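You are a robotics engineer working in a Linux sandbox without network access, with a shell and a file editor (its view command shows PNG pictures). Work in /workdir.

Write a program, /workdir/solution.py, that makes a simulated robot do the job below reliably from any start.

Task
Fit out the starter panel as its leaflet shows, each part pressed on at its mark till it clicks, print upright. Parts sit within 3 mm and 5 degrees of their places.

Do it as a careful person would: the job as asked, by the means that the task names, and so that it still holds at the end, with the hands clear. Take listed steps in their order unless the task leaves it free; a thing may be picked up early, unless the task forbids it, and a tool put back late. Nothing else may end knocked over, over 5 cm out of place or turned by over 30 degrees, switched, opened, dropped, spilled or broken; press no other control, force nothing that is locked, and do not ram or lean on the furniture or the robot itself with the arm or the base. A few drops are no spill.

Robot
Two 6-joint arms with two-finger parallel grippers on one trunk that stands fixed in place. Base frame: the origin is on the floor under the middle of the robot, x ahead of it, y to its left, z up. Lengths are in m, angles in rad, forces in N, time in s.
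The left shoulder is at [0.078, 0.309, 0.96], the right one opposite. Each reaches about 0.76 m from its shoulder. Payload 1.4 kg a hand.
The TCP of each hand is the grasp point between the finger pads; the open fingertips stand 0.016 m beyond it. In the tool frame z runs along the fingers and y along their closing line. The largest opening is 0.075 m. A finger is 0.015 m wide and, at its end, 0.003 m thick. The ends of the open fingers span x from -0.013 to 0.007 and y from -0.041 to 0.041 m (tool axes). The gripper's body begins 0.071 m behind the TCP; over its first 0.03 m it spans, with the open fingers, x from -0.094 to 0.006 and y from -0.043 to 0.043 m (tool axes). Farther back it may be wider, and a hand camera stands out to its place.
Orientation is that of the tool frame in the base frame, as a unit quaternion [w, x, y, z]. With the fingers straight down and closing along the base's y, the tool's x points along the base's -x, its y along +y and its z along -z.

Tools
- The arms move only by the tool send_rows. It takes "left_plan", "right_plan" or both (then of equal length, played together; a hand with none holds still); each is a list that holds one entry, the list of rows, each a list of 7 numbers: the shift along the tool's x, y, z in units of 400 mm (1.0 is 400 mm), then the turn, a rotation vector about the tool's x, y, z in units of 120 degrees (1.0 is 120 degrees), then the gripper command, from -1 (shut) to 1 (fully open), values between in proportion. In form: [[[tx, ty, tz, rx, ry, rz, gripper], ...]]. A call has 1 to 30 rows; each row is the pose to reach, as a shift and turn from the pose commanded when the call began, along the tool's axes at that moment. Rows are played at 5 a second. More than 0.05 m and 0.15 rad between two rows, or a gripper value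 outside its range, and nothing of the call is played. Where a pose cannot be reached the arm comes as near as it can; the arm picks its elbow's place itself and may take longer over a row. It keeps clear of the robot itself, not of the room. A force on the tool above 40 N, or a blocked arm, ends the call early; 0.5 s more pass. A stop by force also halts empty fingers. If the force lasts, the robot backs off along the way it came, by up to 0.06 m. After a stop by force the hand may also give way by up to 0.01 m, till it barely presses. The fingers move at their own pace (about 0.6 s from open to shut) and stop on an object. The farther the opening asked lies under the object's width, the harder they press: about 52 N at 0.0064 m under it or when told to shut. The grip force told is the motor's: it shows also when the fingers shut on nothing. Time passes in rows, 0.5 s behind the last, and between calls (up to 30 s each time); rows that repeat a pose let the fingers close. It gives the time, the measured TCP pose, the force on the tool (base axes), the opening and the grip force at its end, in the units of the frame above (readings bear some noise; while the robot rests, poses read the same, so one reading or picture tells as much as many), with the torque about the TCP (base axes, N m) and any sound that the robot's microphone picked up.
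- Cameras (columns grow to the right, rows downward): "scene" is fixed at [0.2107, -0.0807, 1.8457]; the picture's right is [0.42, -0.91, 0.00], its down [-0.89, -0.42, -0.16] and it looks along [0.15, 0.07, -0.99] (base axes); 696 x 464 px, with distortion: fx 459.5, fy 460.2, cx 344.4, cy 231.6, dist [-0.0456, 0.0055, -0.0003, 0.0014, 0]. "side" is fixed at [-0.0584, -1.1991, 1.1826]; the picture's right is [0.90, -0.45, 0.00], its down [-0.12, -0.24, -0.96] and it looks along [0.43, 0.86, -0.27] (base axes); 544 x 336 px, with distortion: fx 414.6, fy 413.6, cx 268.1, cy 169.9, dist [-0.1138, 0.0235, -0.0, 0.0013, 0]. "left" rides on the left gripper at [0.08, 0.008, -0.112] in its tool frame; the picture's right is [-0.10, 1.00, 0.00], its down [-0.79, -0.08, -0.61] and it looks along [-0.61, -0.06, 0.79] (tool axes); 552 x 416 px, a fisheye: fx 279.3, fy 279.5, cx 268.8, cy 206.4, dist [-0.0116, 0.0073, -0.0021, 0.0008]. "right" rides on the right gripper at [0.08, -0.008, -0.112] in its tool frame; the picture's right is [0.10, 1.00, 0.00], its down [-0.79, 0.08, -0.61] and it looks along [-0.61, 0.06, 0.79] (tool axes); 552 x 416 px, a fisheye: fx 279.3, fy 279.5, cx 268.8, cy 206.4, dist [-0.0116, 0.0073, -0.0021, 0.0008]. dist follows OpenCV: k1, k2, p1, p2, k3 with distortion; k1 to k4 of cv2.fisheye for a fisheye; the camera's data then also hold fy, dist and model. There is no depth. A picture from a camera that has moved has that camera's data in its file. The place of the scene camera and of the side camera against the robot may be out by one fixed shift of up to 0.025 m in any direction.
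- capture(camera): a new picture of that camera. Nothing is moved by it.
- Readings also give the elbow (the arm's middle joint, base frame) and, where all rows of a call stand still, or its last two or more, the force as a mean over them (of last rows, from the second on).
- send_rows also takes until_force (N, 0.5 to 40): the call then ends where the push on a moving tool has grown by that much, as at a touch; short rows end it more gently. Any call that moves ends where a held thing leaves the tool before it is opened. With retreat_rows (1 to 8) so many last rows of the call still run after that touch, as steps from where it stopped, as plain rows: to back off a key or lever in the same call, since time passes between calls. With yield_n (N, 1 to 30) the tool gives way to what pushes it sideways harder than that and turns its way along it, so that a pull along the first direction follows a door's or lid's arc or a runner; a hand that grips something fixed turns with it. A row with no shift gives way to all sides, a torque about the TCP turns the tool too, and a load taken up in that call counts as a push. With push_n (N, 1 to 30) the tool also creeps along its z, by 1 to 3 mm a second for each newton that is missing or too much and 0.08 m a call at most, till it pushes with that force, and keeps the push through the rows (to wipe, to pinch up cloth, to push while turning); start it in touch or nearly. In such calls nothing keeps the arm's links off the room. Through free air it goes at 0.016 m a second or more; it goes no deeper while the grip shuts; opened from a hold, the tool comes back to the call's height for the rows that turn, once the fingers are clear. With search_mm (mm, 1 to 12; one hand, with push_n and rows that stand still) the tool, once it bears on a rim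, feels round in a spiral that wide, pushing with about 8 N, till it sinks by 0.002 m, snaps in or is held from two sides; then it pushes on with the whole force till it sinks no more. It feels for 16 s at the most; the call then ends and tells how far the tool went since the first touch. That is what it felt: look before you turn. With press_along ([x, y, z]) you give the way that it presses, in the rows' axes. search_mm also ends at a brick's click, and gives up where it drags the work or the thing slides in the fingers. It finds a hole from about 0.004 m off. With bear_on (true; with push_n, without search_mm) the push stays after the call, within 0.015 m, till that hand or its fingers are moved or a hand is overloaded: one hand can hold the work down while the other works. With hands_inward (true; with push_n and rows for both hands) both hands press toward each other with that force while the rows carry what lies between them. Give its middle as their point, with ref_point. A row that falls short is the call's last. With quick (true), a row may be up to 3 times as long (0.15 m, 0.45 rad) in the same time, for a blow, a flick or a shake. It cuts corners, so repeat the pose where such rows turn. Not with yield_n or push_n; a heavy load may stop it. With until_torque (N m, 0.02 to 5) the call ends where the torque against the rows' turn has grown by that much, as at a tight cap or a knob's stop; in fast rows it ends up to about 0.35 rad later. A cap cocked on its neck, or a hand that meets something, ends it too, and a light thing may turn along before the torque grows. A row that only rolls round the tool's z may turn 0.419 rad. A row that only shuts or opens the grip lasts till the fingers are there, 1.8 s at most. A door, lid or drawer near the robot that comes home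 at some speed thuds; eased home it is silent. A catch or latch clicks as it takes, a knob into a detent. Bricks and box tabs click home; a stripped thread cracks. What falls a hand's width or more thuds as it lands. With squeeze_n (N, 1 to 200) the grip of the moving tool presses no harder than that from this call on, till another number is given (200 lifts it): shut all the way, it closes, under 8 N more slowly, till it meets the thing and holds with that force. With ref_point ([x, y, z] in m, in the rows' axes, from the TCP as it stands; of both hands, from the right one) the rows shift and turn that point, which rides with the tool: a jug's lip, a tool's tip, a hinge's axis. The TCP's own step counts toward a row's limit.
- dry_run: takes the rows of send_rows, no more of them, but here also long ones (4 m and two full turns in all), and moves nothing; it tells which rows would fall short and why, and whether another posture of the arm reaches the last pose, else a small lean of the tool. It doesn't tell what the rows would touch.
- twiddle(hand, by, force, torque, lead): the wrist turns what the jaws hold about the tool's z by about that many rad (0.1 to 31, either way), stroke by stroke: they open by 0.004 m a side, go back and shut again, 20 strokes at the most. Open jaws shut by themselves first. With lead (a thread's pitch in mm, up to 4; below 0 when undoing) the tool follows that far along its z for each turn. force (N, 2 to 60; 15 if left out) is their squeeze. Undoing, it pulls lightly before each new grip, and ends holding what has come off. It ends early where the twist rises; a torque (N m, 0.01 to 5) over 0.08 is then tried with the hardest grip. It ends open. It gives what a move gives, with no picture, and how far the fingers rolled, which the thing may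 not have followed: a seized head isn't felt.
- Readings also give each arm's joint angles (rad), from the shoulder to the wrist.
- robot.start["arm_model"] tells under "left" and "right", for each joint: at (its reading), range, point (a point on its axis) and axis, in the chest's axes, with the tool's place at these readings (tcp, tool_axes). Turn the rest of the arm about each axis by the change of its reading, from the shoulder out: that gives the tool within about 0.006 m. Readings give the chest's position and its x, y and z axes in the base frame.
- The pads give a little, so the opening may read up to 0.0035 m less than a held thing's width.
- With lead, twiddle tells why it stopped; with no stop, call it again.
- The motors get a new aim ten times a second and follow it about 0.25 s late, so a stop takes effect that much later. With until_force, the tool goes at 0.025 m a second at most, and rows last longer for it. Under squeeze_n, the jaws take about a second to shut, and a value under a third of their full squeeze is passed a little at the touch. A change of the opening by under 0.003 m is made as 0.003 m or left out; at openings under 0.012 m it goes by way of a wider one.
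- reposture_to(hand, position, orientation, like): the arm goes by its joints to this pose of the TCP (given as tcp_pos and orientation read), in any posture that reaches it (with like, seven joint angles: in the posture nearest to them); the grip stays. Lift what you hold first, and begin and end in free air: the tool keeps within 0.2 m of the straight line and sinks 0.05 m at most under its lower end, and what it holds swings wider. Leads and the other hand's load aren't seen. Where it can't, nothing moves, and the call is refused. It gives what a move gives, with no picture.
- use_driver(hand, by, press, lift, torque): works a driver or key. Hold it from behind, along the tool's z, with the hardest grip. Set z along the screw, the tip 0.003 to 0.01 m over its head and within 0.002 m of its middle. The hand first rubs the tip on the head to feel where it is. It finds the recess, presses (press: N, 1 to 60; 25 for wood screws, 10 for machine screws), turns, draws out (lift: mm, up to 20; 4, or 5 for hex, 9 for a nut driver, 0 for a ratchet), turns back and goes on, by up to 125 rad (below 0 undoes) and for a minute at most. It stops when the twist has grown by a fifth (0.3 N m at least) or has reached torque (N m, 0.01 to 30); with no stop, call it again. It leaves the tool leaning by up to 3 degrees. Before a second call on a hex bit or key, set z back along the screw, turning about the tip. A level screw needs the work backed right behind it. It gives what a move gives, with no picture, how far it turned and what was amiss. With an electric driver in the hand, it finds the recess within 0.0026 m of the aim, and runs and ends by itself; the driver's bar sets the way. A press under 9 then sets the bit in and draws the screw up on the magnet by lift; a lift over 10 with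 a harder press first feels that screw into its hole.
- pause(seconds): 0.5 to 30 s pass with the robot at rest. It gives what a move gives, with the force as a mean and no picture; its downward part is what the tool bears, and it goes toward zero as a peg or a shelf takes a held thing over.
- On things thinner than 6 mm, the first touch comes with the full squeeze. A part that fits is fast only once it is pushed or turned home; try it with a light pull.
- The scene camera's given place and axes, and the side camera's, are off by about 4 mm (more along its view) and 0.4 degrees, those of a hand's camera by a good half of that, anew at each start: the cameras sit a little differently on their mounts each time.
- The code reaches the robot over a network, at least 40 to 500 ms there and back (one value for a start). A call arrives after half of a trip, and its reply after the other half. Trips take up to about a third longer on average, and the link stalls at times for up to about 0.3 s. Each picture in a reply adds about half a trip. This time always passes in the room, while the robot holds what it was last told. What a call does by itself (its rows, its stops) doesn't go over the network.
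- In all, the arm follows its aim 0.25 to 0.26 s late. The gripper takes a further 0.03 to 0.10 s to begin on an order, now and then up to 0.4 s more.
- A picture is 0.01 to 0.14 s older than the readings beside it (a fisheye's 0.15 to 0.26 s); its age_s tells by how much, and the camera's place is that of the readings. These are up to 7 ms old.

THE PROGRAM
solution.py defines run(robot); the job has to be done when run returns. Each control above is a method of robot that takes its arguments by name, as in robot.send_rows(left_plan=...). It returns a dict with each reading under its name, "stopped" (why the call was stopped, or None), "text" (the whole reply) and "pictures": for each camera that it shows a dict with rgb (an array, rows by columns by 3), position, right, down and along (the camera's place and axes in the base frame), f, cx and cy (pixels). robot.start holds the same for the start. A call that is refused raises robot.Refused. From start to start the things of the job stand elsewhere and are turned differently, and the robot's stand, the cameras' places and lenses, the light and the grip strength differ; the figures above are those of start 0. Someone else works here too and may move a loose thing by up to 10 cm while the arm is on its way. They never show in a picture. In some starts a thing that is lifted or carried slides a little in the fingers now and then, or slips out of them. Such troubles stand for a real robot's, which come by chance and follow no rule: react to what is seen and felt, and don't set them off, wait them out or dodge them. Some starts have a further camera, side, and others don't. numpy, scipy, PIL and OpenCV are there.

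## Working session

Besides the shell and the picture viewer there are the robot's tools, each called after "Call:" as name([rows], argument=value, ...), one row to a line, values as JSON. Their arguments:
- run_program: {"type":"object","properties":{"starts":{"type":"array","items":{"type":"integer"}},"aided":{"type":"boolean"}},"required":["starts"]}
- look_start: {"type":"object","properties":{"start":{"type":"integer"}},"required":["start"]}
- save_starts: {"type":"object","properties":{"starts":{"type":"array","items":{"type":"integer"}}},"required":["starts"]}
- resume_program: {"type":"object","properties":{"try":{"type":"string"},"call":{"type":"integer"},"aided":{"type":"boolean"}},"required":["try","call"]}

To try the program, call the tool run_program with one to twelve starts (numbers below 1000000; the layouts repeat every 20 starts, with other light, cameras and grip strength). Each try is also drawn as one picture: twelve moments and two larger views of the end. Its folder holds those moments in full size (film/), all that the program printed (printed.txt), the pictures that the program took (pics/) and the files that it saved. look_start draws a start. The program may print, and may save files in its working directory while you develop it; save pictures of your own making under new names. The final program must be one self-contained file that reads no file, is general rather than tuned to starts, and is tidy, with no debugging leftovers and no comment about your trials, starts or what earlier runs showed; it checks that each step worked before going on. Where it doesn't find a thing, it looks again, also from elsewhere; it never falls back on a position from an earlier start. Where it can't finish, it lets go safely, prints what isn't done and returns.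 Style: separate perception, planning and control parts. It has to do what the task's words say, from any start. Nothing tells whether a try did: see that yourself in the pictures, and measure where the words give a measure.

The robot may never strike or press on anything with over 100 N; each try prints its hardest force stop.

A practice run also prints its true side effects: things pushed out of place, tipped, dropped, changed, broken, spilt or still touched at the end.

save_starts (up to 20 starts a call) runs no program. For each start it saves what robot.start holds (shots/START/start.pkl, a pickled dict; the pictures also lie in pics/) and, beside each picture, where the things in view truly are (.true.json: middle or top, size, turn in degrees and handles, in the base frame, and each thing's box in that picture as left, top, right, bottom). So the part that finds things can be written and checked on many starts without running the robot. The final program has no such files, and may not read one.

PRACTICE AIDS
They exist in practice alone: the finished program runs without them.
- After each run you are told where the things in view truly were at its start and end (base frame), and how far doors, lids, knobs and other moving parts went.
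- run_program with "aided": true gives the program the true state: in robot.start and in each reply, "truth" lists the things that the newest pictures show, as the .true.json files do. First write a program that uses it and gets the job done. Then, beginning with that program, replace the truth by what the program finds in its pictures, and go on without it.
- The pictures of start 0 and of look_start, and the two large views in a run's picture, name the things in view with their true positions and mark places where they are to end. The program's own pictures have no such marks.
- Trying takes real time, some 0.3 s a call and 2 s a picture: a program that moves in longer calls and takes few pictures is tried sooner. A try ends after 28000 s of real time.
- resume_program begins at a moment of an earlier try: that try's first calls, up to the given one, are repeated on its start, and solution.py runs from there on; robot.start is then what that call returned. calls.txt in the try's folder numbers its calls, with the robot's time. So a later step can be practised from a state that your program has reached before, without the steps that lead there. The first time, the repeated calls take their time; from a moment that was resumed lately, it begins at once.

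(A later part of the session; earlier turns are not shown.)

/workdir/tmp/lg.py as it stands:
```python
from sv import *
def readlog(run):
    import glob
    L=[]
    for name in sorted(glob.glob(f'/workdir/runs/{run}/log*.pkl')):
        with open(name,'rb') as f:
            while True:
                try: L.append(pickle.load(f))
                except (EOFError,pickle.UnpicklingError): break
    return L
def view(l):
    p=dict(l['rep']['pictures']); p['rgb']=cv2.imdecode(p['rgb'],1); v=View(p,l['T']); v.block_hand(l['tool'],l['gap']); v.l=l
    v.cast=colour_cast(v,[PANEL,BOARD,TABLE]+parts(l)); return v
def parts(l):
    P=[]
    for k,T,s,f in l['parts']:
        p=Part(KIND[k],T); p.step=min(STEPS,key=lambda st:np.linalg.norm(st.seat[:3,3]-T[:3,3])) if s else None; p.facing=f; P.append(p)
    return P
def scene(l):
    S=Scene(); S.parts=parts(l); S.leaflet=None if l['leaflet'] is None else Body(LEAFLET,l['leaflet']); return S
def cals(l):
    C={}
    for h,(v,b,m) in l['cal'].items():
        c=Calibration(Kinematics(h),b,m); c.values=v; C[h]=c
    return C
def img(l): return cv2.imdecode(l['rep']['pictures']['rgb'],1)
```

View /workdir/tmp/a.png

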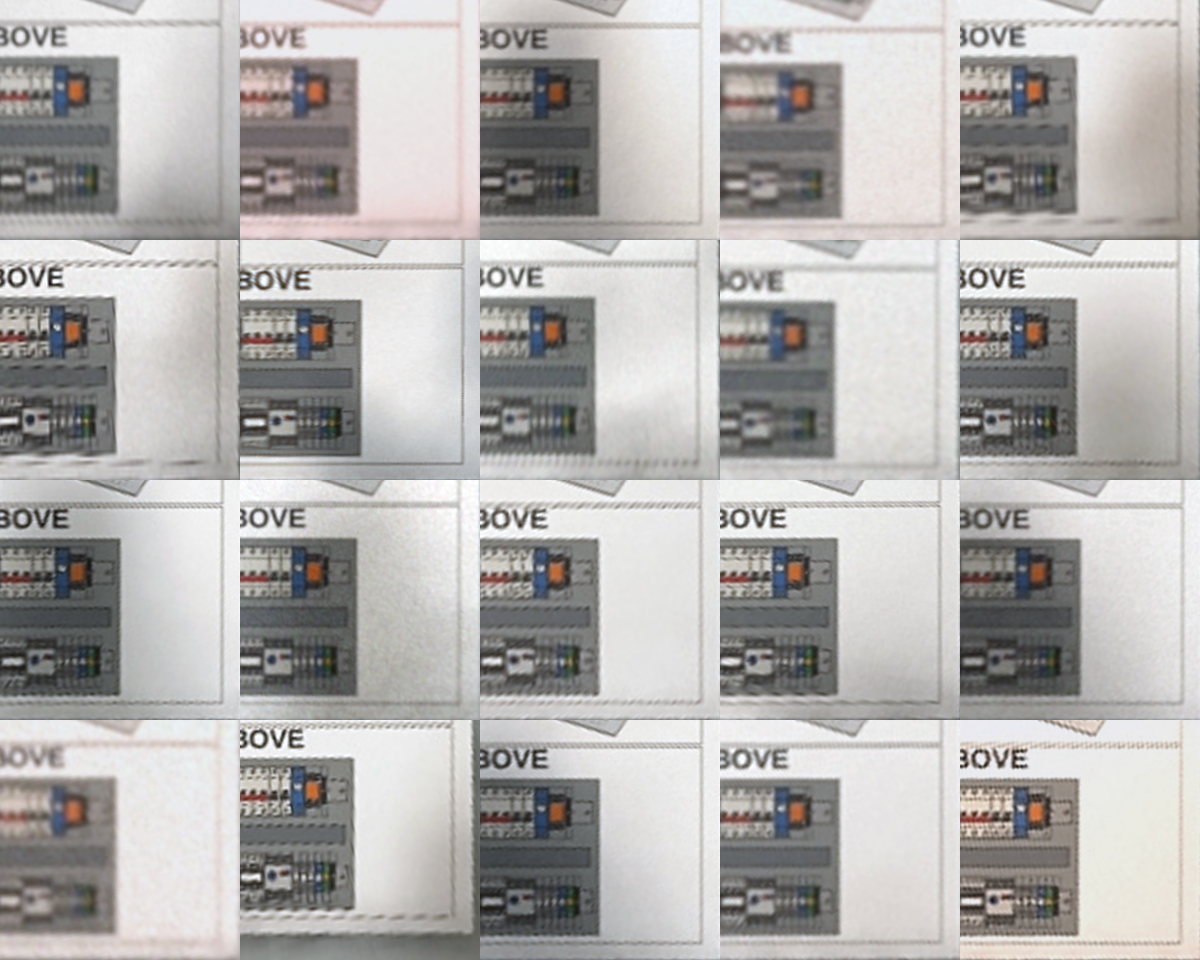

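Call:
run_program(starts=[94,95,96,97,98,99,100,103,105,108,111,113])

```text
start 94: the program ran to its end; ended at 1654 s after 997 calls; force stops 0; side effects: none; picture: runs/023_start94/film.png
truly, at the start (base frame, m): wide breaker middle [0.555, 0.225, 0.752], turned 0.0 degrees; narrow breaker middle [0.458, 0.375, 0.766], turned -90.0 degrees; narrow breaker middle [0.338, 0.375, 0.766], turned -90.0 degrees; blue timer middle [0.458, 0.318, 0.764], turned -90.0 degrees; relay socket middle [0.338, 0.312, 0.744], turned -90.0 degrees; end stop middle [0.253, -0.156, 0.734], turned -135.0 degrees; rail contactor middle [0.338, 0.235, 0.768], turned -90.0 degrees; overload relay middle [0.473, -0.13, 0.765], turned -90.0 degrees; grey terminal middle [0.367, -0.101, 0.735], turned -76.0 degrees; grey terminal middle [0.358, -0.315, 0.735], turned -91.0 degrees; grey terminal middle [0.245, -0.099, 0.735], turned -117.0 degrees; blue terminal middle [0.383, -0.265, 0.75], turned -90.0 degrees; green terminal middle [0.383, -0.165, 0.75], turned -90.0 degrees; end stop middle [0.246, -0.25, 0.734], turned -69.0 degrees; orange relay middle [0.487, -0.355, 0.73], turned 148.0 degrees; black contact block middle [0.391, -0.372, 0.736], turned 170.0 degrees
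truly, at the end (base frame, m): wide breaker middle [0.465, 0.108, 0.774], turned -90.0 degrees; narrow breaker middle [0.466, 0.055, 0.774], turned -90.0 degrees; narrow breaker middle [0.465, 0.073, 0.774], turned -90.0 degrees; blue timer middle [0.466, 0.033, 0.772], turned -90.0 degrees; relay socket middle [0.465, 0.008, 0.752], turned 90.0 degrees; end stop middle [0.321, -0.024, 0.753], turned 91.0 degrees; rail contactor middle [0.322, 0.112, 0.776], turned -90.0 degrees; overload relay middle [0.321, 0.065, 0.773], turned -90.0 degrees; grey terminal middle [0.321, 0.012, 0.758], turned 89.0 degrees; grey terminal middle [0.321, 0.037, 0.758], turned -89.0 degrees; grey terminal middle [0.321, 0.025, 0.758], turned 91.0 degrees; blue terminal middle [0.321, 0.0, 0.758], turned 90.0 degrees; green terminal middle [0.321, -0.012, 0.758], turned -90.0 degrees; end stop middle [0.465, -0.01, 0.753], turned 90.0 degrees; orange relay middle [0.465, 0.009, 0.781], turned -91.0 degrees; black contact block middle [0.322, 0.112, 0.827], turned -89.0 degrees
Fitting the wide breaker: the left arm fell short: stopped in row 6 (left hand): the held thing left the tool; the commanded pose is now the measured one.
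Fitting the contact block: the right arm fell short: stopped in row 6 (right hand): the held thing left the tool; the commanded pose is now the measured one.
The panel is fitted out.

start 95: the program ran to its end; ended at 2774 s after 1409 calls; force stops 0; side effects: none; picture: runs/023_start95/film.png
truly, at the start (base frame, m): wide breaker middle [0.646, 0.25, 0.753], turned 0.0 degrees; narrow breaker middle [0.558, 0.325, 0.766], turned -90.0 degrees; narrow breaker middle [0.438, 0.325, 0.766], turned -90.0 degrees; blue timer middle [0.572, 0.4, 0.737], turned 90.0 degrees; relay socket middle [0.345, 0.369, 0.74], turned 176.0 degrees; end stop middle [0.372, -0.218, 0.734], turned 163.0 degrees; rail contactor middle [0.438, 0.185, 0.768], turned -90.0 degrees; overload relay middle [0.566, -0.411, 0.742], turned 115.0 degrees; grey terminal middle [0.428, -0.26, 0.735], turned 74.0 degrees; grey terminal middle [0.348, -0.302, 0.735], turned 44.0 degrees; grey terminal middle [0.398, -0.165, 0.75], turned -90.0 degrees; blue terminal middle [0.393, -0.385, 0.732], turned -90.0 degrees; green terminal middle [0.323, -0.242, 0.735], turned -155.0 degrees; end stop middle [0.332, -0.137, 0.734], turned -12.0 degrees; orange relay middle [0.598, -0.302, 0.739], turned 139.0 degrees; black contact block middle [0.604, -0.23, 0.745], turned -102.0 degrees
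truly, at the end (base frame, m): wide breaker middle [0.565, 0.059, 0.774], turned -90.0 degrees; narrow breaker middle [0.565, 0.005, 0.774], turned -90.0 degrees; narrow breaker middle [0.565, 0.024, 0.774], turned -90.0 degrees; blue timer middle [0.565, -0.016, 0.772], turned -90.0 degrees; relay socket middle [0.565, -0.041, 0.752], turned 90.0 degrees; end stop middle [0.565, -0.06, 0.754], turned -90.0 degrees; rail contactor middle [0.421, 0.063, 0.776], turned -90.0 degrees; overload relay middle [0.421, 0.017, 0.773], turned -90.0 degrees; grey terminal middle [0.421, -0.024, 0.758], turned 90.0 degrees; grey terminal middle [0.421, -0.037, 0.758], turned -90.0 degrees; grey terminal middle [0.421, -0.012, 0.758], turned 90.0 degrees; blue terminal middle [0.421, -0.049, 0.758], turned 90.0 degrees; green terminal middle [0.421, -0.062, 0.758], turned 90.0 degrees; end stop middle [0.421, -0.074, 0.753], turned -90.0 degrees; orange relay middle [0.565, -0.041, 0.781], turned -89.0 degrees; black contact block middle [0.421, 0.063, 0.827], turned -90.0 degrees
Fitting the timer: the timer has slid in the fingers.
Fitting the grey terminal: the grey terminal can't be taken that way after all.
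Fitting the contact block: the contact block can't be taken that way after all.
The panel is fitted out.

start 96: the program ran to its end; ended at 3271 s after 1788 calls; force stops 1, the hardest at 40 N; side effects: none; picture: runs/023_start96/film.png
truly, at the start (base frame, m): wide breaker middle [0.638, 0.187, 0.754], turned 0.0 degrees; narrow breaker middle [0.558, 0.325, 0.766], turned -90.0 degrees; narrow breaker middle [0.438, 0.325, 0.766], turned -90.0 degrees; blue timer middle [0.504, 0.383, 0.738], turned 90.0 degrees; relay socket middle [0.41, 0.404, 0.733], turned -78.0 degrees; end stop middle [0.398, -0.215, 0.745], turned -90.0 degrees; rail contactor middle [0.438, 0.185, 0.768], turned -90.0 degrees; overload relay middle [0.61, -0.229, 0.751], turned 9.0 degrees; grey terminal middle [0.398, -0.379, 0.733], turned -90.0 degrees; grey terminal middle [0.349, -0.307, 0.735], turned -39.0 degrees; grey terminal middle [0.341, -0.149, 0.735], turned 65.0 degrees; blue terminal middle [0.346, -0.234, 0.735], turned -173.0 degrees; green terminal middle [0.334, -0.098, 0.735], turned 4.0 degrees; end stop middle [0.48, -0.143, 0.734], turned 62.0 degrees; orange relay middle [0.604, -0.31, 0.739], turned 58.0 degrees; black contact block middle [0.523, -0.412, 0.736], turned -90.0 degrees
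truly, at the end (base frame, m): wide breaker middle [0.565, 0.061, 0.774], turned -89.0 degrees; narrow breaker middle [0.565, 0.006, 0.774], turned -90.0 degrees; narrow breaker middle [0.565, 0.024, 0.774], turned -90.0 degrees; blue timer middle [0.565, -0.014, 0.772], turned -90.0 degrees; relay socket middle [0.565, -0.039, 0.752], turned -90.0 degrees; end stop middle [0.565, -0.058, 0.753], turned -90.0 degrees; rail contactor middle [0.421, 0.064, 0.776], turned -90.0 degrees; overload relay middle [0.421, 0.018, 0.773], turned -90.0 degrees; grey terminal middle [0.421, -0.023, 0.758], turned 90.0 degrees; grey terminal middle [0.421, -0.035, 0.758], turned 89.0 degrees; grey terminal middle [0.421, -0.011, 0.758], turned 90.0 degrees; blue terminal middle [0.422, -0.047, 0.758], turned 91.0 degrees; green terminal middle [0.421, -0.062, 0.758], turned -90.0 degrees; end stop middle [0.421, -0.073, 0.753], turned -90.0 degrees; orange relay middle [0.565, -0.039, 0.782], turned 90.0 degrees; black contact block middle [0.421, 0.064, 0.827], turned 90.0 degrees
Fitting the narrow breaker: the narrow breaker didn't click.
Fitting the timer: the left arm fell short: stopped in row 7 (left hand): the held thing left the tool; the commanded pose is now the measured one.
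Fitting the grey terminal: the left arm fell short: stopped in row 3 (left hand): the force on the tool passed its limit at 40 N (the readings are from after the stop); the commanded pose is now the measured one.
Fitting the orange relay: the orange relay didn't click.
Fitting the orange relay: the orange relay didn't click.
The panel is fitted out.

start 97: the program ran to its end; ended at 2231 s after 1084 calls; force stops 1, the hardest at 40 N; side effects: none; picture: runs/023_start97/film.png
truly, at the start (base frame, m): wide breaker middle [0.557, 0.226, 0.752], turned 0.0 degrees; narrow breaker middle [0.458, 0.375, 0.766], turned -90.0 degrees; narrow breaker middle [0.338, 0.375, 0.766], turned -90.0 degrees; blue timer middle [0.471, 0.45, 0.736], turned 90.0 degrees; relay socket middle [0.338, 0.312, 0.744], turned -90.0 degrees; end stop middle [0.223, -0.005, 0.734], turned -17.0 degrees; rail contactor middle [0.338, 0.235, 0.768], turned -90.0 degrees; overload relay middle [0.473, -0.13, 0.765], turned -90.0 degrees; grey terminal middle [0.383, -0.115, 0.75], turned -90.0 degrees; grey terminal middle [0.383, -0.215, 0.75], turned -90.0 degrees; grey terminal middle [0.228, 0.099, 0.735], turned 118.0 degrees; blue terminal middle [0.233, -0.101, 0.735], turned -95.0 degrees; green terminal middle [0.242, -0.21, 0.735], turned 116.0 degrees; end stop middle [0.261, -0.288, 0.734], turned 0.0 degrees; orange relay middle [0.423, -0.352, 0.73], turned 72.0 degrees; black contact block middle [0.51, -0.204, 0.745], turned 170.0 degrees
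truly, at the end (base frame, m): wide breaker middle [0.465, 0.108, 0.774], turned -90.0 degrees; narrow breaker middle [0.465, 0.073, 0.774], turned -91.0 degrees; narrow breaker middle [0.465, 0.054, 0.774], turned -91.0 degrees; blue timer middle [0.465, 0.034, 0.772], turned -91.0 degrees; relay socket middle [0.465, 0.009, 0.752], turned 90.0 degrees; end stop middle [0.321, -0.024, 0.753], turned 91.0 degrees; rail contactor middle [0.321, 0.112, 0.776], turned -90.0 degrees; overload relay middle [0.321, 0.066, 0.773], turned -90.0 degrees; grey terminal middle [0.321, 0.037, 0.758], turned -90.0 degrees; grey terminal middle [0.321, 0.025, 0.758], turned -90.0 degrees; grey terminal middle [0.321, 0.013, 0.758], turned 89.0 degrees; blue terminal middle [0.321, 0.0, 0.758], turned 90.0 degrees; green terminal middle [0.321, -0.012, 0.758], turned 90.0 degrees; end stop middle [0.465, -0.01, 0.753], turned 90.0 degrees; orange relay middle [0.465, 0.009, 0.781], turned 90.0 degrees; black contact block middle [0.321, 0.112, 0.827], turned 89.0 degrees
Fitting the timer: something is in the way of the left hand.
Fitting the grey terminal: the left arm fell short: stopped in row 3 (left hand): the force on the tool passed its limit at 40 N (the readings are from after the stop); the commanded pose is now the measured one.
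The panel is fitted out.

start 98: the program ran to its end; ended at 2066 s after 1266 calls; force stops 0; side effects: none; picture: runs/023_start98/film.png
truly, at the start (base frame, m): wide breaker middle [0.62, 0.213, 0.746], turned -97.0 degrees; narrow breaker middle [0.508, 0.275, 0.766], turned -90.0 degrees; narrow breaker middle [0.388, 0.275, 0.766], turned -90.0 degrees; blue timer middle [0.545, 0.357, 0.736], turned 93.0 degrees; relay socket middle [0.388, 0.212, 0.744], turned -90.0 degrees; end stop middle [0.33, -0.205, 0.734], turned 177.0 degrees; rail contactor middle [0.388, 0.135, 0.768], turned -90.0 degrees; overload relay middle [0.523, -0.23, 0.765], turned -90.0 degrees; grey terminal middle [0.294, -0.366, 0.735], turned -89.0 degrees; grey terminal middle [0.286, -0.078, 0.735], turned 12.0 degrees; grey terminal middle [0.283, -0.21, 0.735], turned -22.0 degrees; blue terminal middle [0.411, -0.219, 0.735], turned -37.0 degrees; green terminal middle [0.433, -0.265, 0.75], turned -90.0 degrees; end stop middle [0.396, -0.43, 0.732], turned -90.0 degrees; orange relay middle [0.489, -0.441, 0.735], turned -90.0 degrees; black contact block middle [0.544, -0.314, 0.745], turned 163.0 degrees
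truly, at the end (base frame, m): wide breaker middle [0.515, 0.007, 0.774], turned -90.0 degrees; narrow breaker middle [0.515, -0.046, 0.774], turned -90.0 degrees; narrow breaker middle [0.515, -0.028, 0.774], turned -90.0 degrees; blue timer middle [0.515, -0.066, 0.772], turned -90.0 degrees; relay socket middle [0.515, -0.091, 0.752], turned -90.0 degrees; end stop middle [0.371, -0.124, 0.754], turned -90.0 degrees; rail contactor middle [0.371, 0.012, 0.776], turned -90.0 degrees; overload relay middle [0.371, -0.034, 0.773], turned -90.0 degrees; grey terminal middle [0.371, -0.063, 0.758], turned -90.0 degrees; grey terminal middle [0.371, -0.076, 0.758], turned -90.0 degrees; grey terminal middle [0.371, -0.088, 0.758], turned -90.0 degrees; blue terminal middle [0.371, -0.101, 0.758], turned -90.0 degrees; green terminal middle [0.371, -0.113, 0.758], turned -90.0 degrees; end stop middle [0.515, -0.11, 0.753], turned -90.0 degrees; orange relay middle [0.515, -0.091, 0.781], turned -90.0 degrees; black contact block middle [0.371, 0.012, 0.827], turned -90.0 degrees
Fitting the wide breaker: the fingers didn't shut on the wide breaker as they should.
Fitting the wide breaker: something is in the way of the left hand.
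Fitting the wide breaker: the wide breaker isn't where it was.
Fitting the narrow breaker: the narrow breaker doesn't show in the hand as it was taken.
Fitting the timer: the timer doesn't show in the hand as it was taken.
The panel is fitted out.

start 99: the program ran to its end; ended at 2257 s after 1181 calls; force stops 0; side effects: none; picture: runs/023_start99/film.png
truly, at the start (base frame, m): wide breaker middle [0.525, 0.135, 0.755], turned 0.0 degrees; narrow breaker middle [0.458, 0.275, 0.766], turned -90.0 degrees; narrow breaker middle [0.338, 0.275, 0.766], turned -90.0 degrees; blue timer middle [0.438, 0.364, 0.735], turned 90.0 degrees; relay socket middle [0.338, 0.212, 0.744], turned -90.0 degrees; end stop middle [0.407, -0.19, 0.734], turned -53.0 degrees; rail contactor middle [0.338, 0.135, 0.768], turned -90.0 degrees; overload relay middle [0.49, -0.242, 0.751], turned 135.0 degrees; grey terminal middle [0.336, -0.183, 0.735], turned 65.0 degrees; grey terminal middle [0.263, -0.186, 0.735], turned 59.0 degrees; grey terminal middle [0.298, -0.215, 0.75], turned -90.0 degrees; blue terminal middle [0.239, -0.29, 0.735], turned -177.0 degrees; green terminal middle [0.353, -0.433, 0.732], turned -90.0 degrees; end stop middle [0.276, -0.344, 0.734], turned 12.0 degrees; orange relay middle [0.418, -0.433, 0.735], turned -90.0 degrees; black contact block middle [0.501, -0.326, 0.745], turned 59.0 degrees
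truly, at the end (base frame, m): wide breaker middle [0.465, 0.009, 0.774], turned -90.0 degrees; narrow breaker middle [0.465, -0.045, 0.774], turned -90.0 degrees; narrow breaker middle [0.465, -0.026, 0.774], turned -90.0 degrees; blue timer middle [0.465, -0.066, 0.772], turned -90.0 degrees; relay socket middle [0.465, -0.091, 0.752], turned -90.0 degrees; end stop middle [0.322, -0.126, 0.754], turned -91.0 degrees; rail contactor middle [0.321, 0.013, 0.776], turned -90.0 degrees; overload relay middle [0.321, -0.033, 0.773], turned -90.0 degrees; grey terminal middle [0.321, -0.088, 0.758], turned -90.0 degrees; grey terminal middle [0.321, -0.074, 0.758], turned 90.0 degrees; grey terminal middle [0.321, -0.061, 0.758], turned -91.0 degrees; blue terminal middle [0.321, -0.101, 0.758], turned 90.0 degrees; green terminal middle [0.321, -0.114, 0.758], turned -90.0 degrees; end stop middle [0.465, -0.11, 0.753], turned -89.0 degrees; orange relay middle [0.465, -0.091, 0.781], turned 89.0 degrees; black contact block middle [0.321, 0.013, 0.827], turned 90.0 degrees
Fitting the timer: the contactor near the timer isn't where it was.
Fitting the contactor: the contactor isn't where it was.
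Fitting the orange relay: the right arm fell short: stopped in row 7 (right hand): the held thing left the tool; the commanded pose is now the measured one.
The panel is fitted out.

start 100: the program ran to its end; ended at 4214 s after 2078 calls; force stops 0; side effects: none; picture: runs/023_start100/film.png
truly, at the start (base frame, m): wide breaker middle [0.648, 0.147, 0.752], turned 0.0 degrees; narrow breaker middle [0.558, 0.275, 0.766], turned -90.0 degrees; narrow breaker middle [0.438, 0.275, 0.766], turned -90.0 degrees; blue timer middle [0.558, 0.218, 0.764], turned -90.0 degrees; relay socket middle [0.417, 0.317, 0.744], turned 99.0 degrees; end stop middle [0.441, -0.429, 0.732], turned -90.0 degrees; rail contactor middle [0.438, 0.135, 0.768], turned -90.0 degrees; overload relay middle [0.573, -0.23, 0.765], turned -90.0 degrees; grey terminal middle [0.325, -0.218, 0.735], turned 109.0 degrees; grey terminal middle [0.492, -0.205, 0.735], turned 113.0 degrees; grey terminal middle [0.414, -0.208, 0.735], turned 19.0 degrees; blue terminal middle [0.355, -0.363, 0.735], turned 0.0 degrees; green terminal middle [0.347, -0.292, 0.735], turned 0.0 degrees; end stop middle [0.398, -0.315, 0.745], turned -90.0 degrees; orange relay middle [0.611, -0.31, 0.739], turned -18.0 degrees; black contact block middle [0.523, -0.463, 0.736], turned -7.0 degrees
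truly, at the end (base frame, m): wide breaker middle [0.565, 0.009, 0.774], turned -90.0 degrees; narrow breaker middle [0.565, -0.044, 0.774], turned -91.0 degrees; narrow breaker middle [0.565, -0.026, 0.774], turned -91.0 degrees; blue timer middle [0.565, -0.065, 0.772], turned -90.0 degrees; relay socket middle [0.565, -0.091, 0.752], turned 90.0 degrees; end stop middle [0.421, -0.124, 0.753], turned 90.0 degrees; rail contactor middle [0.421, 0.013, 0.776], turned -90.0 degrees; overload relay middle [0.421, -0.032, 0.773], turned -90.0 degrees; grey terminal middle [0.421, -0.088, 0.758], turned 89.0 degrees; grey terminal middle [0.421, -0.062, 0.758], turned -90.0 degrees; grey terminal middle [0.421, -0.075, 0.758], turned -90.0 degrees; blue terminal middle [0.421, -0.1, 0.758], turned 90.0 degrees; green terminal middle [0.421, -0.112, 0.758], turned 91.0 degrees; end stop middle [0.565, -0.11, 0.753], turned 90.0 degrees; orange relay middle [0.565, -0.09, 0.781], turned -90.0 degrees; black contact block middle [0.421, 0.013, 0.827], turned 90.0 degrees
Fitting the wide breaker: something is in the way of the left hand.
Fitting the wide breaker: something is in the way of the left hand.
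Fitting the wide breaker: something is in the way of the left hand.
Fitting the wide breaker: something is in the way of the left hand.
Fitting the wide breaker: something is in the way of the left hand.
Fitting the wide breaker: the right arm fell short: stopped in row 5 (right hand): the held thing left the tool; the commanded pose is now the measured one.
Fitting the relay socket: the right arm fell short: stopped in row 5 (right hand): the held thing left the tool; the commanded pose is now the measured one.
Fitting the end stop: the end stop has slid in the fingers.
Fitting the grey terminal: the right arm fell short: out of reach.
Fitting the grey terminal: the right arm fell short: out of reach.
Fitting the grey terminal: the left arm fell short: stopped in row 13 (left hand): the held thing left the tool; the commanded pose is now the measured one.
Fitting the green terminal: the right arm fell short: stopped in row 5 (right hand): the held thing left the tool; the commanded pose is now the measured one.
Fitting the orange relay: something is in the way of the right hand.
The panel is fitted out.

start 103: the program ran to its end; ended at 1858 s after 1143 calls; force stops 0; side effects: none; picture: runs/023_start103/film.png
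truly, at the start (base frame, m): wide breaker middle [0.553, 0.403, 0.752], turned 8.0 degrees; narrow breaker middle [0.458, 0.425, 0.766], turned -90.0 degrees; narrow breaker middle [0.338, 0.425, 0.766], turned -90.0 degrees; blue timer middle [0.454, 0.473, 0.74], turned 89.0 degrees; relay socket middle [0.338, 0.362, 0.744], turned -90.0 degrees; end stop middle [0.241, -0.233, 0.734], turned -145.0 degrees; rail contactor middle [0.338, 0.285, 0.768], turned -90.0 degrees; overload relay middle [0.473, -0.08, 0.765], turned -90.0 degrees; grey terminal middle [0.243, 0.005, 0.735], turned 20.0 degrees; grey terminal middle [0.37, -0.066, 0.735], turned -46.0 degrees; grey terminal middle [0.298, -0.065, 0.75], turned -90.0 degrees; blue terminal middle [0.315, -0.28, 0.733], turned -90.0 degrees; green terminal middle [0.226, 0.094, 0.735], turned 128.0 degrees; end stop middle [0.254, -0.168, 0.734], turned -87.0 degrees; orange relay middle [0.48, -0.168, 0.739], turned 165.0 degrees; black contact block middle [0.501, -0.291, 0.741], turned -45.0 degrees
truly, at the end (base frame, m): wide breaker middle [0.465, 0.158, 0.774], turned -90.0 degrees; narrow breaker middle [0.465, 0.123, 0.774], turned -90.0 degrees; narrow breaker middle [0.465, 0.105, 0.774], turned -90.0 degrees; blue timer middle [0.465, 0.084, 0.772], turned -90.0 degrees; relay socket middle [0.465, 0.058, 0.752], turned 90.0 degrees; end stop middle [0.321, 0.026, 0.753], turned 91.0 degrees; rail contactor middle [0.321, 0.162, 0.776], turned -90.0 degrees; overload relay middle [0.321, 0.116, 0.773], turned -90.0 degrees; grey terminal middle [0.321, 0.063, 0.758], turned 90.0 degrees; grey terminal middle [0.321, 0.075, 0.758], turned 90.0 degrees; grey terminal middle [0.321, 0.087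, 0.758], turned -90.0 degrees; blue terminal middle [0.321, 0.051, 0.758], turned -90.0 degrees; green terminal middle [0.321, 0.038, 0.758], turned 89.0 degrees; end stop middle [0.466, 0.038, 0.754], turned -89.0 degrees; orange relay middle [0.465, 0.058, 0.781], turned 89.0 degrees; black contact block middle [0.322, 0.162, 0.827], turned 90.0 degrees
Fitting the overload relay: the overload relay isn't where it was.
Fitting the overload relay: the overload relay can't be taken that way after all.
Fitting the blue terminal: the blue terminal isn't where it was.
The panel is fitted out.

start 105: the program ran to its end; ended at 2054 s after 1172 calls; force stops 0; side effects: none; picture: runs/023_start105/film.png
truly, at the start (base frame, m): wide breaker middle [0.608, 0.35, 0.752], turned 0.0 degrees; narrow breaker middle [0.508, 0.375, 0.766], turned -90.0 degrees; narrow breaker middle [0.388, 0.375, 0.766], turned -90.0 degrees; blue timer middle [0.432, 0.453, 0.736], turned 66.0 degrees; relay socket middle [0.388, 0.312, 0.744], turned -90.0 degrees; end stop middle [0.348, -0.165, 0.745], turned -90.0 degrees; rail contactor middle [0.388, 0.235, 0.768], turned -90.0 degrees; overload relay middle [0.564, -0.152, 0.751], turned -4.0 degrees; grey terminal middle [0.296, -0.103, 0.735], turned 32.0 degrees; grey terminal middle [0.407, -0.083, 0.735], turned 57.0 degrees; grey terminal middle [0.272, -0.166, 0.735], turned -165.0 degrees; blue terminal middle [0.367, -0.329, 0.733], turned -90.0 degrees; green terminal middle [0.292, -0.282, 0.735], turned -87.0 degrees; end stop middle [0.432, -0.213, 0.734], turned -101.0 degrees; orange relay middle [0.564, -0.28, 0.739], turned -179.0 degrees; black contact block middle [0.466, -0.334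, 0.742], turned 162.0 degrees
truly, at the end (base frame, m): wide breaker middle [0.515, 0.108, 0.774], turned -90.0 degrees; narrow breaker middle [0.515, 0.055, 0.774], turned -89.0 degrees; narrow breaker middle [0.515, 0.073, 0.774], turned -89.0 degrees; blue timer middle [0.516, 0.035, 0.772], turned -90.0 degrees; relay socket middle [0.515, 0.009, 0.752], turned -90.0 degrees; end stop middle [0.515, -0.011, 0.753], turned -90.0 degrees; rail contactor middle [0.371, 0.112, 0.776], turned -90.0 degrees; overload relay middle [0.371, 0.067, 0.773], turned -90.0 degrees; grey terminal middle [0.371, 0.038, 0.758], turned 90.0 degrees; grey terminal middle [0.371, 0.013, 0.758], turned 90.0 degrees; grey terminal middle [0.372, 0.025, 0.758], turned 89.0 degrees; blue terminal middle [0.372, 0.001, 0.758], turned -90.0 degrees; green terminal middle [0.371, -0.012, 0.758], turned -91.0 degrees; end stop middle [0.371, -0.024, 0.754], turned 90.0 degrees; orange relay middle [0.515, 0.009, 0.781], turned -90.0 degrees; black contact block middle [0.371, 0.112, 0.827], turned -90.0 degrees
Fitting the wide breaker: the left arm fell short: stopped in row 4 (left hand): the held thing left the tool; the commanded pose is now the measured one.
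Fitting the contactor: the left arm fell short: stopped in row 7 (left hand): the held thing left the tool; the commanded pose is now the measured one.
Fitting the orange relay: the orange relay didn't click.
The panel is fitted out.

start 108: the program ran to its end; ended at 1768 s after 1062 calls; force stops 0; side effects: none; picture: runs/023_start108/film.png
truly, at the start (base frame, m): wide breaker middle [0.551, 0.195, 0.752], turned 0.0 degrees; narrow breaker middle [0.458, 0.325, 0.766], turned -90.0 degrees; narrow breaker middle [0.338, 0.325, 0.766], turned -90.0 degrees; blue timer middle [0.458, 0.268, 0.764], turned -90.0 degrees; relay socket middle [0.267, 0.381, 0.74], turned -4.0 degrees; end stop middle [0.236, 0.015, 0.734], turned -29.0 degrees; rail contactor middle [0.384, 0.156, 0.751], turned -42.0 degrees; overload relay middle [0.47, -0.422, 0.742], turned 113.0 degrees; grey terminal middle [0.39, -0.158, 0.735], turned 175.0 degrees; grey terminal middle [0.383, -0.265, 0.75], turned -90.0 degrees; grey terminal middle [0.242, -0.265, 0.735], turned 19.0 degrees; blue terminal middle [0.383, -0.315, 0.75], turned -90.0 degrees; green terminal middle [0.383, -0.215, 0.75], turned -90.0 degrees; end stop middle [0.25, -0.171, 0.734], turned 59.0 degrees; orange relay middle [0.473, -0.325, 0.749], turned -90.0 degrees; black contact block middle [0.5, -0.175, 0.745], turned 24.0 degrees
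truly, at the end (base frame, m): wide breaker middle [0.465, 0.058, 0.774], turned -90.0 degrees; narrow breaker middle [0.466, 0.004, 0.774], turned -90.0 degrees; narrow breaker middle [0.466, 0.023, 0.774], turned -90.0 degrees; blue timer middle [0.466, -0.016, 0.772], turned -90.0 degrees; relay socket middle [0.465, -0.041, 0.752], turned -90.0 degrees; end stop middle [0.321, -0.076, 0.755], turned -90.0 degrees; rail contactor middle [0.321, 0.062, 0.776], turned -90.0 degrees; overload relay middle [0.321, 0.017, 0.773], turned -89.0 degrees; grey terminal middle [0.321, -0.026, 0.758], turned -90.0 degrees; grey terminal middle [0.321, -0.013, 0.758], turned 89.0 degrees; grey terminal middle [0.321, -0.038, 0.758], turned -90.0 degrees; blue terminal middle [0.321, -0.05, 0.758], turned 90.0 degrees; green terminal middle [0.321, -0.062, 0.758], turned -90.0 degrees; end stop middle [0.465, -0.061, 0.753], turned -90.0 degrees; orange relay middle [0.465, -0.041, 0.781], turned 89.0 degrees; black contact block middle [0.321, 0.062, 0.827], turned -90.0 degrees
Fitting the contactor: the right arm fell short: stopped in row 6 (right hand): the held thing left the tool; the commanded pose is now the measured one.
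Fitting the overload relay: the right arm fell short: stopped in row 8 (right hand): the held thing left the tool; the commanded pose is now the measured one.
Fitting the contact block: the right arm fell short: stopped in row 7 (right hand): the held thing left the tool; the commanded pose is now the measured one.
The panel is fitted out.

start 111: the program ran to its end; ended at 1963 s after 996 calls; force stops 0; side effects: none; picture: runs/023_start111/film.png
truly, at the start (base frame, m): wide breaker middle [0.516, 0.193, 0.755], turned -9.0 degrees; narrow breaker middle [0.458, 0.325, 0.766], turned -90.0 degrees; narrow breaker middle [0.338, 0.325, 0.766], turned -90.0 degrees; blue timer middle [0.46, 0.381, 0.738], turned 90.0 degrees; relay socket middle [0.338, 0.262, 0.744], turned -90.0 degrees; end stop middle [0.256, -0.345, 0.734], turned -174.0 degrees; rail contactor middle [0.338, 0.185, 0.768], turned -90.0 degrees; overload relay middle [0.473, -0.18, 0.765], turned -90.0 degrees; grey terminal middle [0.272, -0.157, 0.735], turned -178.0 degrees; grey terminal middle [0.335, -0.378, 0.733], turned -90.0 degrees; grey terminal middle [0.323, -0.134, 0.735], turned -53.0 degrees; blue terminal middle [0.242, -0.25, 0.735], turned -16.0 degrees; green terminal middle [0.383, -0.215, 0.75], turned -90.0 degrees; end stop middle [0.298, -0.265, 0.745], turned -90.0 degrees; orange relay middle [0.505, -0.408, 0.73], turned -165.0 degrees; black contact block middle [0.502, -0.25, 0.745], turned 129.0 degrees
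truly, at the end (base frame, m): wide breaker middle [0.465, 0.059, 0.774], turned -90.0 degrees; narrow breaker middle [0.465, 0.023, 0.774], turned -89.0 degrees; narrow breaker middle [0.465, 0.005, 0.774], turned -90.0 degrees; blue timer middle [0.465, -0.015, 0.772], turned -90.0 degrees; relay socket middle [0.465, -0.041, 0.752], turned 90.0 degrees; end stop middle [0.321, -0.076, 0.753], turned -91.0 degrees; rail contactor middle [0.321, 0.062, 0.776], turned -90.0 degrees; overload relay middle [0.321, 0.016, 0.773], turned -90.0 degrees; grey terminal middle [0.321, -0.013, 0.758], turned 90.0 degrees; grey terminal middle [0.321, -0.025, 0.758], turned 90.0 degrees; grey terminal middle [0.321, -0.037, 0.758], turned 90.0 degrees; blue terminal middle [0.321, -0.049, 0.758], turned -90.0 degrees; green terminal middle [0.321, -0.062, 0.758], turned -90.0 degrees; end stop middle [0.465, -0.06, 0.753], turned -90.0 degrees; orange relay middle [0.465, -0.041, 0.781], turned 89.0 degrees; black contact block middle [0.321, 0.062, 0.827], turned 90.0 degrees
Fitting the contactor: the left arm fell short: stopped in row 7 (left hand): the held thing left the tool; the commanded pose is now the measured one.
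Fitting the blue terminal: the blue terminal isn't where it was.
Fitting the green terminal: something is in the way of the left hand.
The panel is fitted out.

start 113: the program ran to its end; ended at 2237 s after 1397 calls; force stops 0; side effects: none; picture: runs/023_start113/film.png
truly, at the start (base frame, m): wide breaker middle [0.604, 0.205, 0.751], turned 0.0 degrees; narrow breaker middle [0.508, 0.275, 0.766], turned -90.0 degrees; narrow breaker middle [0.388, 0.275, 0.766], turned -90.0 degrees; blue timer middle [0.507, 0.351, 0.736], turned 88.0 degrees; relay socket middle [0.324, 0.337, 0.739], turned 84.0 degrees; end stop middle [0.283, -0.128, 0.734], turned -41.0 degrees; rail contactor middle [0.388, 0.135, 0.768], turned -90.0 degrees; overload relay middle [0.523, -0.23, 0.765], turned -90.0 degrees; grey terminal middle [0.289, -0.214, 0.735], turned 24.0 degrees; grey terminal middle [0.418, -0.201, 0.735], turned 154.0 degrees; grey terminal middle [0.348, -0.215, 0.75], turned -90.0 degrees; blue terminal middle [0.283, -0.386, 0.735], turned -167.0 degrees; green terminal middle [0.425, -0.435, 0.732], turned -90.0 degrees; end stop middle [0.29, -0.313, 0.734], turned -132.0 degrees; orange relay middle [0.527, -0.44, 0.73], turned -140.0 degrees; black contact block middle [0.569, -0.317, 0.745], turned -135.0 degrees
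truly, at the end (base frame, m): wide breaker middle [0.515, 0.009, 0.774], turned -90.0 degrees; narrow breaker middle [0.515, -0.045, 0.774], turned -89.0 degrees; narrow breaker middle [0.515, -0.026, 0.774], turned -90.0 degrees; blue timer middle [0.515, -0.065, 0.772], turned -90.0 degrees; relay socket middle [0.515, -0.091, 0.752], turned -90.0 degrees; end stop middle [0.371, -0.125, 0.753], turned 89.0 degrees; rail contactor middle [0.371, 0.013, 0.776], turned -90.0 degrees; overload relay middle [0.372, -0.034, 0.773], turned -90.0 degrees; grey terminal middle [0.371, -0.075, 0.758], turned 89.0 degrees; grey terminal middle [0.371, -0.089, 0.758], turned -91.0 degrees; grey terminal middle [0.372, -0.063, 0.758], turned 89.0 degrees; blue terminal middle [0.371, -0.101, 0.758], turned 89.0 degrees; green terminal middle [0.371, -0.114, 0.758], turned 90.0 degrees; end stop middle [0.515, -0.11, 0.753], turned -90.0 degrees; orange relay middle [0.515, -0.091, 0.781], turned -90.0 degrees; black contact block middle [0.372, 0.013, 0.827], turned -90.0 degrees
Fitting the wide breaker: the right arm fell short: stopped in row 6 (right hand): the held thing left the tool; the commanded pose is now the measured one.
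Fitting the timer: something is in the way of the left hand.
Fitting the timer: the right arm fell short: stopped in row 6 (right hand): the held thing left the tool; the commanded pose is now the measured one.
Fitting the contactor: the left arm fell short: stopped in row 7 (left hand): the held thing left the tool; the commanded pose is now the measured one.
Fitting the green terminal: the right arm fell short: stopped in row 6 (right hand): the held thing left the tool; the commanded pose is now the measured one.
The panel is fitted out.
```

```bash
cd /workdir/tmp; cat q6.py; cat q3.py; cat t2.py; ls ../runs/023_start108 ../runs/023_start108/film; ls ../runs/023_start108/pics | wc -l
```

```text
from lg import *
for s in sys.argv[1:]:
    L=readlog(s.split('/')[-1]); c=[t for t in L[0]['rep']['truth'] if t['name']=='rail contactor'][0]['centre']; W=pose(about(Z,-90),(c[0]+.055,c[1]-.185,.7368)); o=[]
    tr=[l for l in L if len(l['rep'].get('truth',[]))>=14][-1]['rep']['truth']
    for i,st in enumerate(STEPS[:-1]):
        d,t=min([(apply(inverse(W),t['centre'])-apply(st.seat,st.kind.shape.middle),t) for t in tr if NAMES.get(t['name']) is st.kind] or [(np.ones(3),0)],key=lambda x:np.linalg.norm(x[0]))
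        o.append('%d:%.1f,%.0f,%.0f/%d/%s'%(i,*(d*1000),(t['yaw']+90+90)%180-90,t.get('tilt')) if np.linalg.norm(d)<.005 else '%d:-'%i)
    print(s[-8:],*o)
import sys,re,pickle,numpy as np
def vec(s): return np.array(s.split(),float)
def attempts(run):
    A=[]; cur=None; n=0
    for l in open(run+'/out.txt'):
        m=re.search(r'#(\d+)',l)
        if m: n=int(m.group(1))
        m=re.search(r"load \['([\d.]+)",l)
        if m: lm=float(m.group(1))
        if l.startswith('STEP'): w=l.split(); step=int(w[1]); hand='L' if ' left ' in l else 'R'; cur=None; k=0
        m=re.search(r'then True (\S+) .* z \[(.*?)\]',l)
        if m: z=vec(m.group(2))
        m=re.search(r'goal \[(.*?)\] leeway (\S+)',l)
        if m: goal=vec(m.group(1)); lee=float(m.group(2))
        m=re.search(r' at \[(.*?)\] ([\d.]+)$',l)
        if m and not l.startswith('STEP'): at=float(m.group(2)); atv=vec(m.group(1))
        m=re.search(r' low \[(.*?)\]',l)
        if m: cur=dict(run=run,step=step,hand=hand,n=n,z=z,at=at,atv=atv,low=vec(m.group(1)),F=[],ok=False,goal=goal,k=k,lm=lm,lee=lee); A.append(cur); k+=1
        m=re.search(r' F(\d+) \[(.*?)\]',l)
        if m and cur: cur['F'].append(vec(m.group(2)))
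        if 'variant' in l and cur: cur['v']='True' in l
        m=re.search(r'stuck \[(.*?)\] bias (\S+)',l)
        if m and cur: cur['stuck']=vec(m.group(1)); cur['bias']=float(m.group(2))
        if ('click at' in l or 'SEATED' in l) and cur: cur['ok']=True
        m=re.search(r'SEATED.*\[(.*?)\]',l)
        if m and cur: cur['end']=vec(m.group(1))
    return A
def show(a):
    F=a['F']; s=' '.join('%.1f,%.1f,%.0f'%tuple(f[:3]) for f in F)
    print('%2d%s%d #%d z(%.1f,%.1f) g%.1f l%.1f at%.1f m%.2f low %.1f,%.1f,%.0f| %s r(%d,%d,%d) %s'%(a['step'],a['hand'],a['k'],a['n'],*a['z'][:2],a['goal'][0],a['lee'],a['at'],a['lm'],*a['low'][:3],s,*(F[-1] if F else a['low'])[3:],'OK %.1f,%.1f'%tuple(a.get('end',[9,9])[:2]) if a['ok'] else 'no %s b%s'%(a.get('stuck',np.zeros(3))[:3],a.get('bias'))),'BA'[not a.get('v')])
if __name__=='__main__':
    bad='-b' in sys.argv; st=[int(x) for a in sys.argv if a[:2]=='-s' for x in a[2:].split(',')]
    runs=[a for a in sys.argv[1:] if a[0]!='-']
    if '-t' in sys.argv:
        for run in runs:
            A=attempts(run); print(run[-7:],' '.join('%d%s:%d'%(s,[a for a in A if a['step']==s][-1]['hand'],sum(a['step']==s for a in A)) for s in sorted({a['step'] for a in A})))
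    else:
      for run in runs:
        print(run)
        for a in attempts(run):
            if bad and a['ok'] or st and a['step'] not in st: continue
            show(a)
from lg import *
import q3,q4
for s in sys.argv[1:]:
    L=readlog(s); W=q4.world(L); print(s)
    for a in q3.attempts('../runs/'+s):
        st=STEPS[a['step']]
        if a['step']==16: continue
        n=a['n']; o=[]
        for l in L[n:n+18]:
            r=l['rep']; tr=[t for t in r.get('truth',[]) if NAMES.get(t['name']) is st.kind]
            if not tr: continue
            d,t=min([(apply(inverse(W),t['centre'])-apply(st.seat,st.kind.shape.middle),t) for t in tr],key=lambda x:np.linalg.norm(x[0][:2]))
            h={'L':'left','R':'right'}[a['hand']]
            if 'T' in l and l['n']>n: break
            if 'T' in l: continue
            o.append('%.0f@%.0f%s'%(d[2]*1000+.3,r[h+'_wrist_force'][2],'*'+r['heard'] if r.get('heard') else ''))
        print('%2d%s'%(a['step'],a['hand']),n,' '.join(o),'| x%.1f t%s'%(d[0]*1000,t.get('tilt')),'ok' if a['ok'] else 'no')
../runs/023_start108:
calls.txt
film
film.png
pics
printed.txt
solution.py

../runs/023_start108/film:
00_0s.png
01_49s.png
02_89s.png
03_170s.png
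04_271s.png
05_418s.png
06_599s.png
07_824s.png
08_1018s.png
09_1257s.png
10_1469s.png
11_1768s.png
538
```

```bash
cd /workdir/tmp && cat q4.py; python t2.py 022_start61 022_start62 022_start64 022_start66 022_start67 022_start69 022_start70 022_start72 022_start76 022_start83 022_start85 > /tmp/t2.txt; grep -E "^(13| 5|15)|start" /tmp/t2.txt | cut -c1-170
```

```text
from lg import *
np.set_printoptions(precision=1,formatter={'float':lambda x:'%5.1f'%x})
def world(L):
    c=[t for t in L[0]['rep']['truth'] if t['name']=='rail contactor'][0]['centre']
    E=[t for l in L[-40:] for t in l['rep'].get('truth',[]) if t['name']=='rail contactor']
    return pose(about(Z,-90),(c[0]+.055,c[1]-.185,.7368))
def trace(L,a,b):
    last=None
    for l in L[:b+1]:
        if 'step' in l: step=STEPS[l['step']]
        if 'held_T' in l: last=l
        if l['n']<a or last is None: continue
        seat=step.seat; h=last['cam']; c=cals(last)[h]; T=last['held_T']; r=l['rep']
        tr=[t for t in r.get('truth',[]) if NAMES.get(t['name']) is step.kind]
        t=min(tr,key=lambda t:np.linalg.norm(apply(inverse(W),t['centre'])-apply(T,step.kind.shape.middle))) if tr else None
        TR=['true',(apply(inverse(W),t['centre'])-apply(seat,step.kind.shape.middle))*1000,t.get('yaw'),t.get('tilt')] if t else []
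        if 'T' in l:
            print(l['n'],'  seen',(T[:3,3]-seat[:3,3])*1000,*TR,r.get('heard','')); continue
        e=l.get('follow') or l.get('nudge'); q=e[4] if e else np.delete(r[h+'_joint angles'],2)
        T=last['tool']@inverse(c.tool(last['q'],0,last['torques']))@c.tool(q,0,l['tq'])@inverse(last['tool'])@T
        J=c.jacobian(q,apply(inverse(last['tool']),last['held_T'][:3,3]))[:3]
        print(l['n'],'f' if 'follow' in l else 'n' if 'nudge' in l else ' ','read',(T[:3,3]-seat[:3,3])*1000,*TR,'ask %.0f'%(l['tq']@np.linalg.pinv(J))[2],'Fz %.0f'%r[h+'_wrist_force'][2],r.get('heard',''),(r['stopped'] or '')[:50])
if __name__=='__main__':
  for s in sys.argv[1:]:
    if 'start' in s:
        L=readlog(s); W=world(L); continue
    trace(L,*map(int,s.split(','))); print()
022_start61
 5R 386 8@3 8@-2 8@-1 4@11 -0@16*snap -0@1 -0@-1 -0@-4 | x0.3 t0 ok
13R 861 8@4 8@-1 9@-1 1@14 -0@20 -0@26 -0@31 -0@1 | x5.4 t1 no
13R 892 8@3 8@0 8@-1 -0@11 -0@22 -0@26 -0@30 -0@1 | x3.4 t1 no
13R 911 7@5 8@-2 9@-0 -0@11 -0@21 -0@25 -0@30 -0@1 | x4.4 t0 no
13R 938 8@3 9@-1 9@-2 1@10 -0@20 -0@26 -0@30 -0@2 | x3.4 t1 no
13R 966 7@2 9@0 9@-1 1@11 -0@20 -0@27 -0@30 -0@1 | x3.4 t0 no
13R 1016 7@3 7@-1 7@-2 3@11 -0@16*snap -0@-0 -0@0 -0@-4 | x0.4 t1 ok
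15R 1108 7@3 7@-1 7@0 5@12 -0@18*snap -0@1 -0@-1 -0@-4 | x-1.8 t1 ok
022_start62
 5R 413 8@2 8@-1 8@-0 4@11 -0@17*snap -0@1 -0@-0 -0@-4 | x0.3 t0 ok
13R 828 8@4 8@-1 8@-1 5@12 -0@15*snap -0@3 -0@-1 -0@-4 | x1.4 t1 ok
15R 936 7@2 7@-1 7@-0 5@10 2@17 -0@23*snap -0@2 -0@-0 -0@-4 | x-0.8 t1 ok
022_start64
 5R 431 6@1 7@-1 7@-1 4@12 -0@18*snap -0@2 -0@0 -0@-4 | x1.3 t0 ok
13R 898 7@5 8@0 8@-1 -0@14 -0@21 -0@27 -0@34 -0@3 | x4.4 t1 no
13R 925 7@6 8@0 8@1 4@12 1@18*snap 1@-0 1@-1 1@-4 | x0.4 t1 ok
15R 1052 7@2 7@-1 7@-1 4@12 -0@18*snap -0@1 -0@-0 -0@-4 | x-0.8 t1 ok
022_start66
 5R 696 7@2 7@-1 7@-0 1@11 1@18 1@24 1@28 1@3 | x4.3 t3 no
 5R 726 8@3 8@0 9@-0 1@10 1@18 1@24 1@29 1@3 | x1.3 t3 no
 5R 743 8@2 8@-0 10@-0 8@14 8@18 8@24 8@2 | x-0.7 t2 no
 5R 769 9@3 7@5 8@-0 8@-0 2@12 -0@17*snap -0@-0 -0@-1 -0@-3 | x-1.7 t1 ok
13L 1328 8@3 8@0 7@0 4@11 -0@18*snap -0@3 -0@-0 -0@-4 | x-1.6 t0 ok
15L 1479 7@1 9@-1 9@0 7@13 7@17 7@24 7@30 7@2 | x-5.8 t1 no
15L 1506 7@1 7@4 7@-0 7@1 4@11 2@17 -0@24*snap -0@1 -0@-0 -0@-1 | x-1.8 t1 ok
022_start67
 5L 386 7@2 7@-1 7@-0 4@12 -0@17*snap -0@-1 -0@1 -0@-3 | x-0.7 t0 ok
13L 926 8@3 7@-1 7@-1 2@11 -0@17*snap -0@1 -0@-0 -0@-3 | x-0.6 t1 ok
15L 1052 10@2 7@4 8@1 8@-1 4@10 1@16*snap -0@-2 -0@-1 -0@-4 | x0.2 t1 ok
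022_start69
 5R 431 7@3 7@0 7@-1 1@11*snap -0@1 -0@0 -0@-4 | x1.3 t1 ok
13R 1003 12@2 12@0 13@-1 8@14 8@1 | x5.4 t3 no
13R 1027 8@4 9@-1 9@-0 6@8 1@14*snap 1@1 1@-1 1@-5 | x0.4 t2 ok
15R 1119 8@3 8@-1 8@0 4@11 2@18 -0@23*snap -0@2 -0@-1 -0@-3 | x-0.8 t1 ok
022_start70
 5R 606 8@2 7@4 7@-1 7@-1 2@12 -0@18*snap -0@1 -0@-0 -0@-3 | x-0.7 t1 ok
13R 980 8@4 8@-0 8@-0 1@11*snap -0@-0 -0@-0 -0@-4 | x1.4 t0 ok
15R 1059 7@1 8@-1 9@-0 7@13 7@20 7@24 7@30 7@3 | x0.2 t2 no
15R 1079 7@3 7@4 7@-0 7@-1 5@13 1@17*snap -0@-0 -0@-0 -0@-4 | x-0.8 t1 ok
022_start72
 5R 317 8@3 8@-1 8@-1 1@12 -0@19 -0@26 -0@31 -0@3 | x4.3 t2 no
 5R 350 7@4 7@-1 7@-0 4@13 -0@18*snap -0@-0 -0@-0 -0@-4 | x-0.7 t1 ok
13R 792 7@4 7@-1 7@1 3@10 -0@18 -0@26 -0@30 -0@1 | x2.4 t0 no
13R 811 7@6 7@0 7@-1 2@11 -0@20*snap -0@-0 -0@-2 -0@-4 | x-0.6 t0 ok
15R 901 7@2 8@-1 8@-0 5@13 1@18*snap -0@-1 -0@-0 -0@-4 | x-0.8 t2 ok
022_start76
 5R 494 8@2 8@-1 8@-0 4@13 -0@17*snap -0@1 -0@1 -0@-4 | x0.3 t1 ok
13R 1021 7@4 7@-1 7@0 -0@13 -0@20 -0@25 -0@28 -0@4 | x3.4 t0 no
13R 1048 8@4 8@2 8@0 3@11 -0@16*snap -0@1 -0@0 -0@-4 | x0.4 t0 ok
15R 1150 8@3 8@-2 8@-1 7@14 7@20 7@24 7@29 7@4 | x1.2 t2 no
15R 1185 7@1 8@-1 8@-1 5@12 2@17 -0@24*snap -0@2 -0@-2 -0@-4 | x-1.8 t1 ok
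022_start83
 5R 367 11@3 6@2 6@-0 6@-1 1@11*snap -0@1 -0@-0 -0@-4 | x1.3 t0 ok
13L 863 8@2 8@-0 8@-0 4@11 -0@17*snap -0@2 -0@-2 -0@-4 | x-1.6 t0 ok
15L 980 8@2 7@1 7@-2 7@-0 5@11 3@16 -0@24*snap 1@0 1@-0 1@-4 | x-0.8 t2 ok
022_start85
 5R 385 7@3 7@-1 7@-1 -0@11*snap -0@0 1@-1 1@-4 | x0.3 t2 ok
13L 1028 8@2 7@3 7@-1 7@-0 1@10*snap 1@1 1@0 1@-4 | x-0.6 t1 ok
15R 1119 8@2 9@-0 8@0 5@12 2@17 -0@22*snap -0@0 -0@0 -0@-4 | x0.2 t0 ok
```

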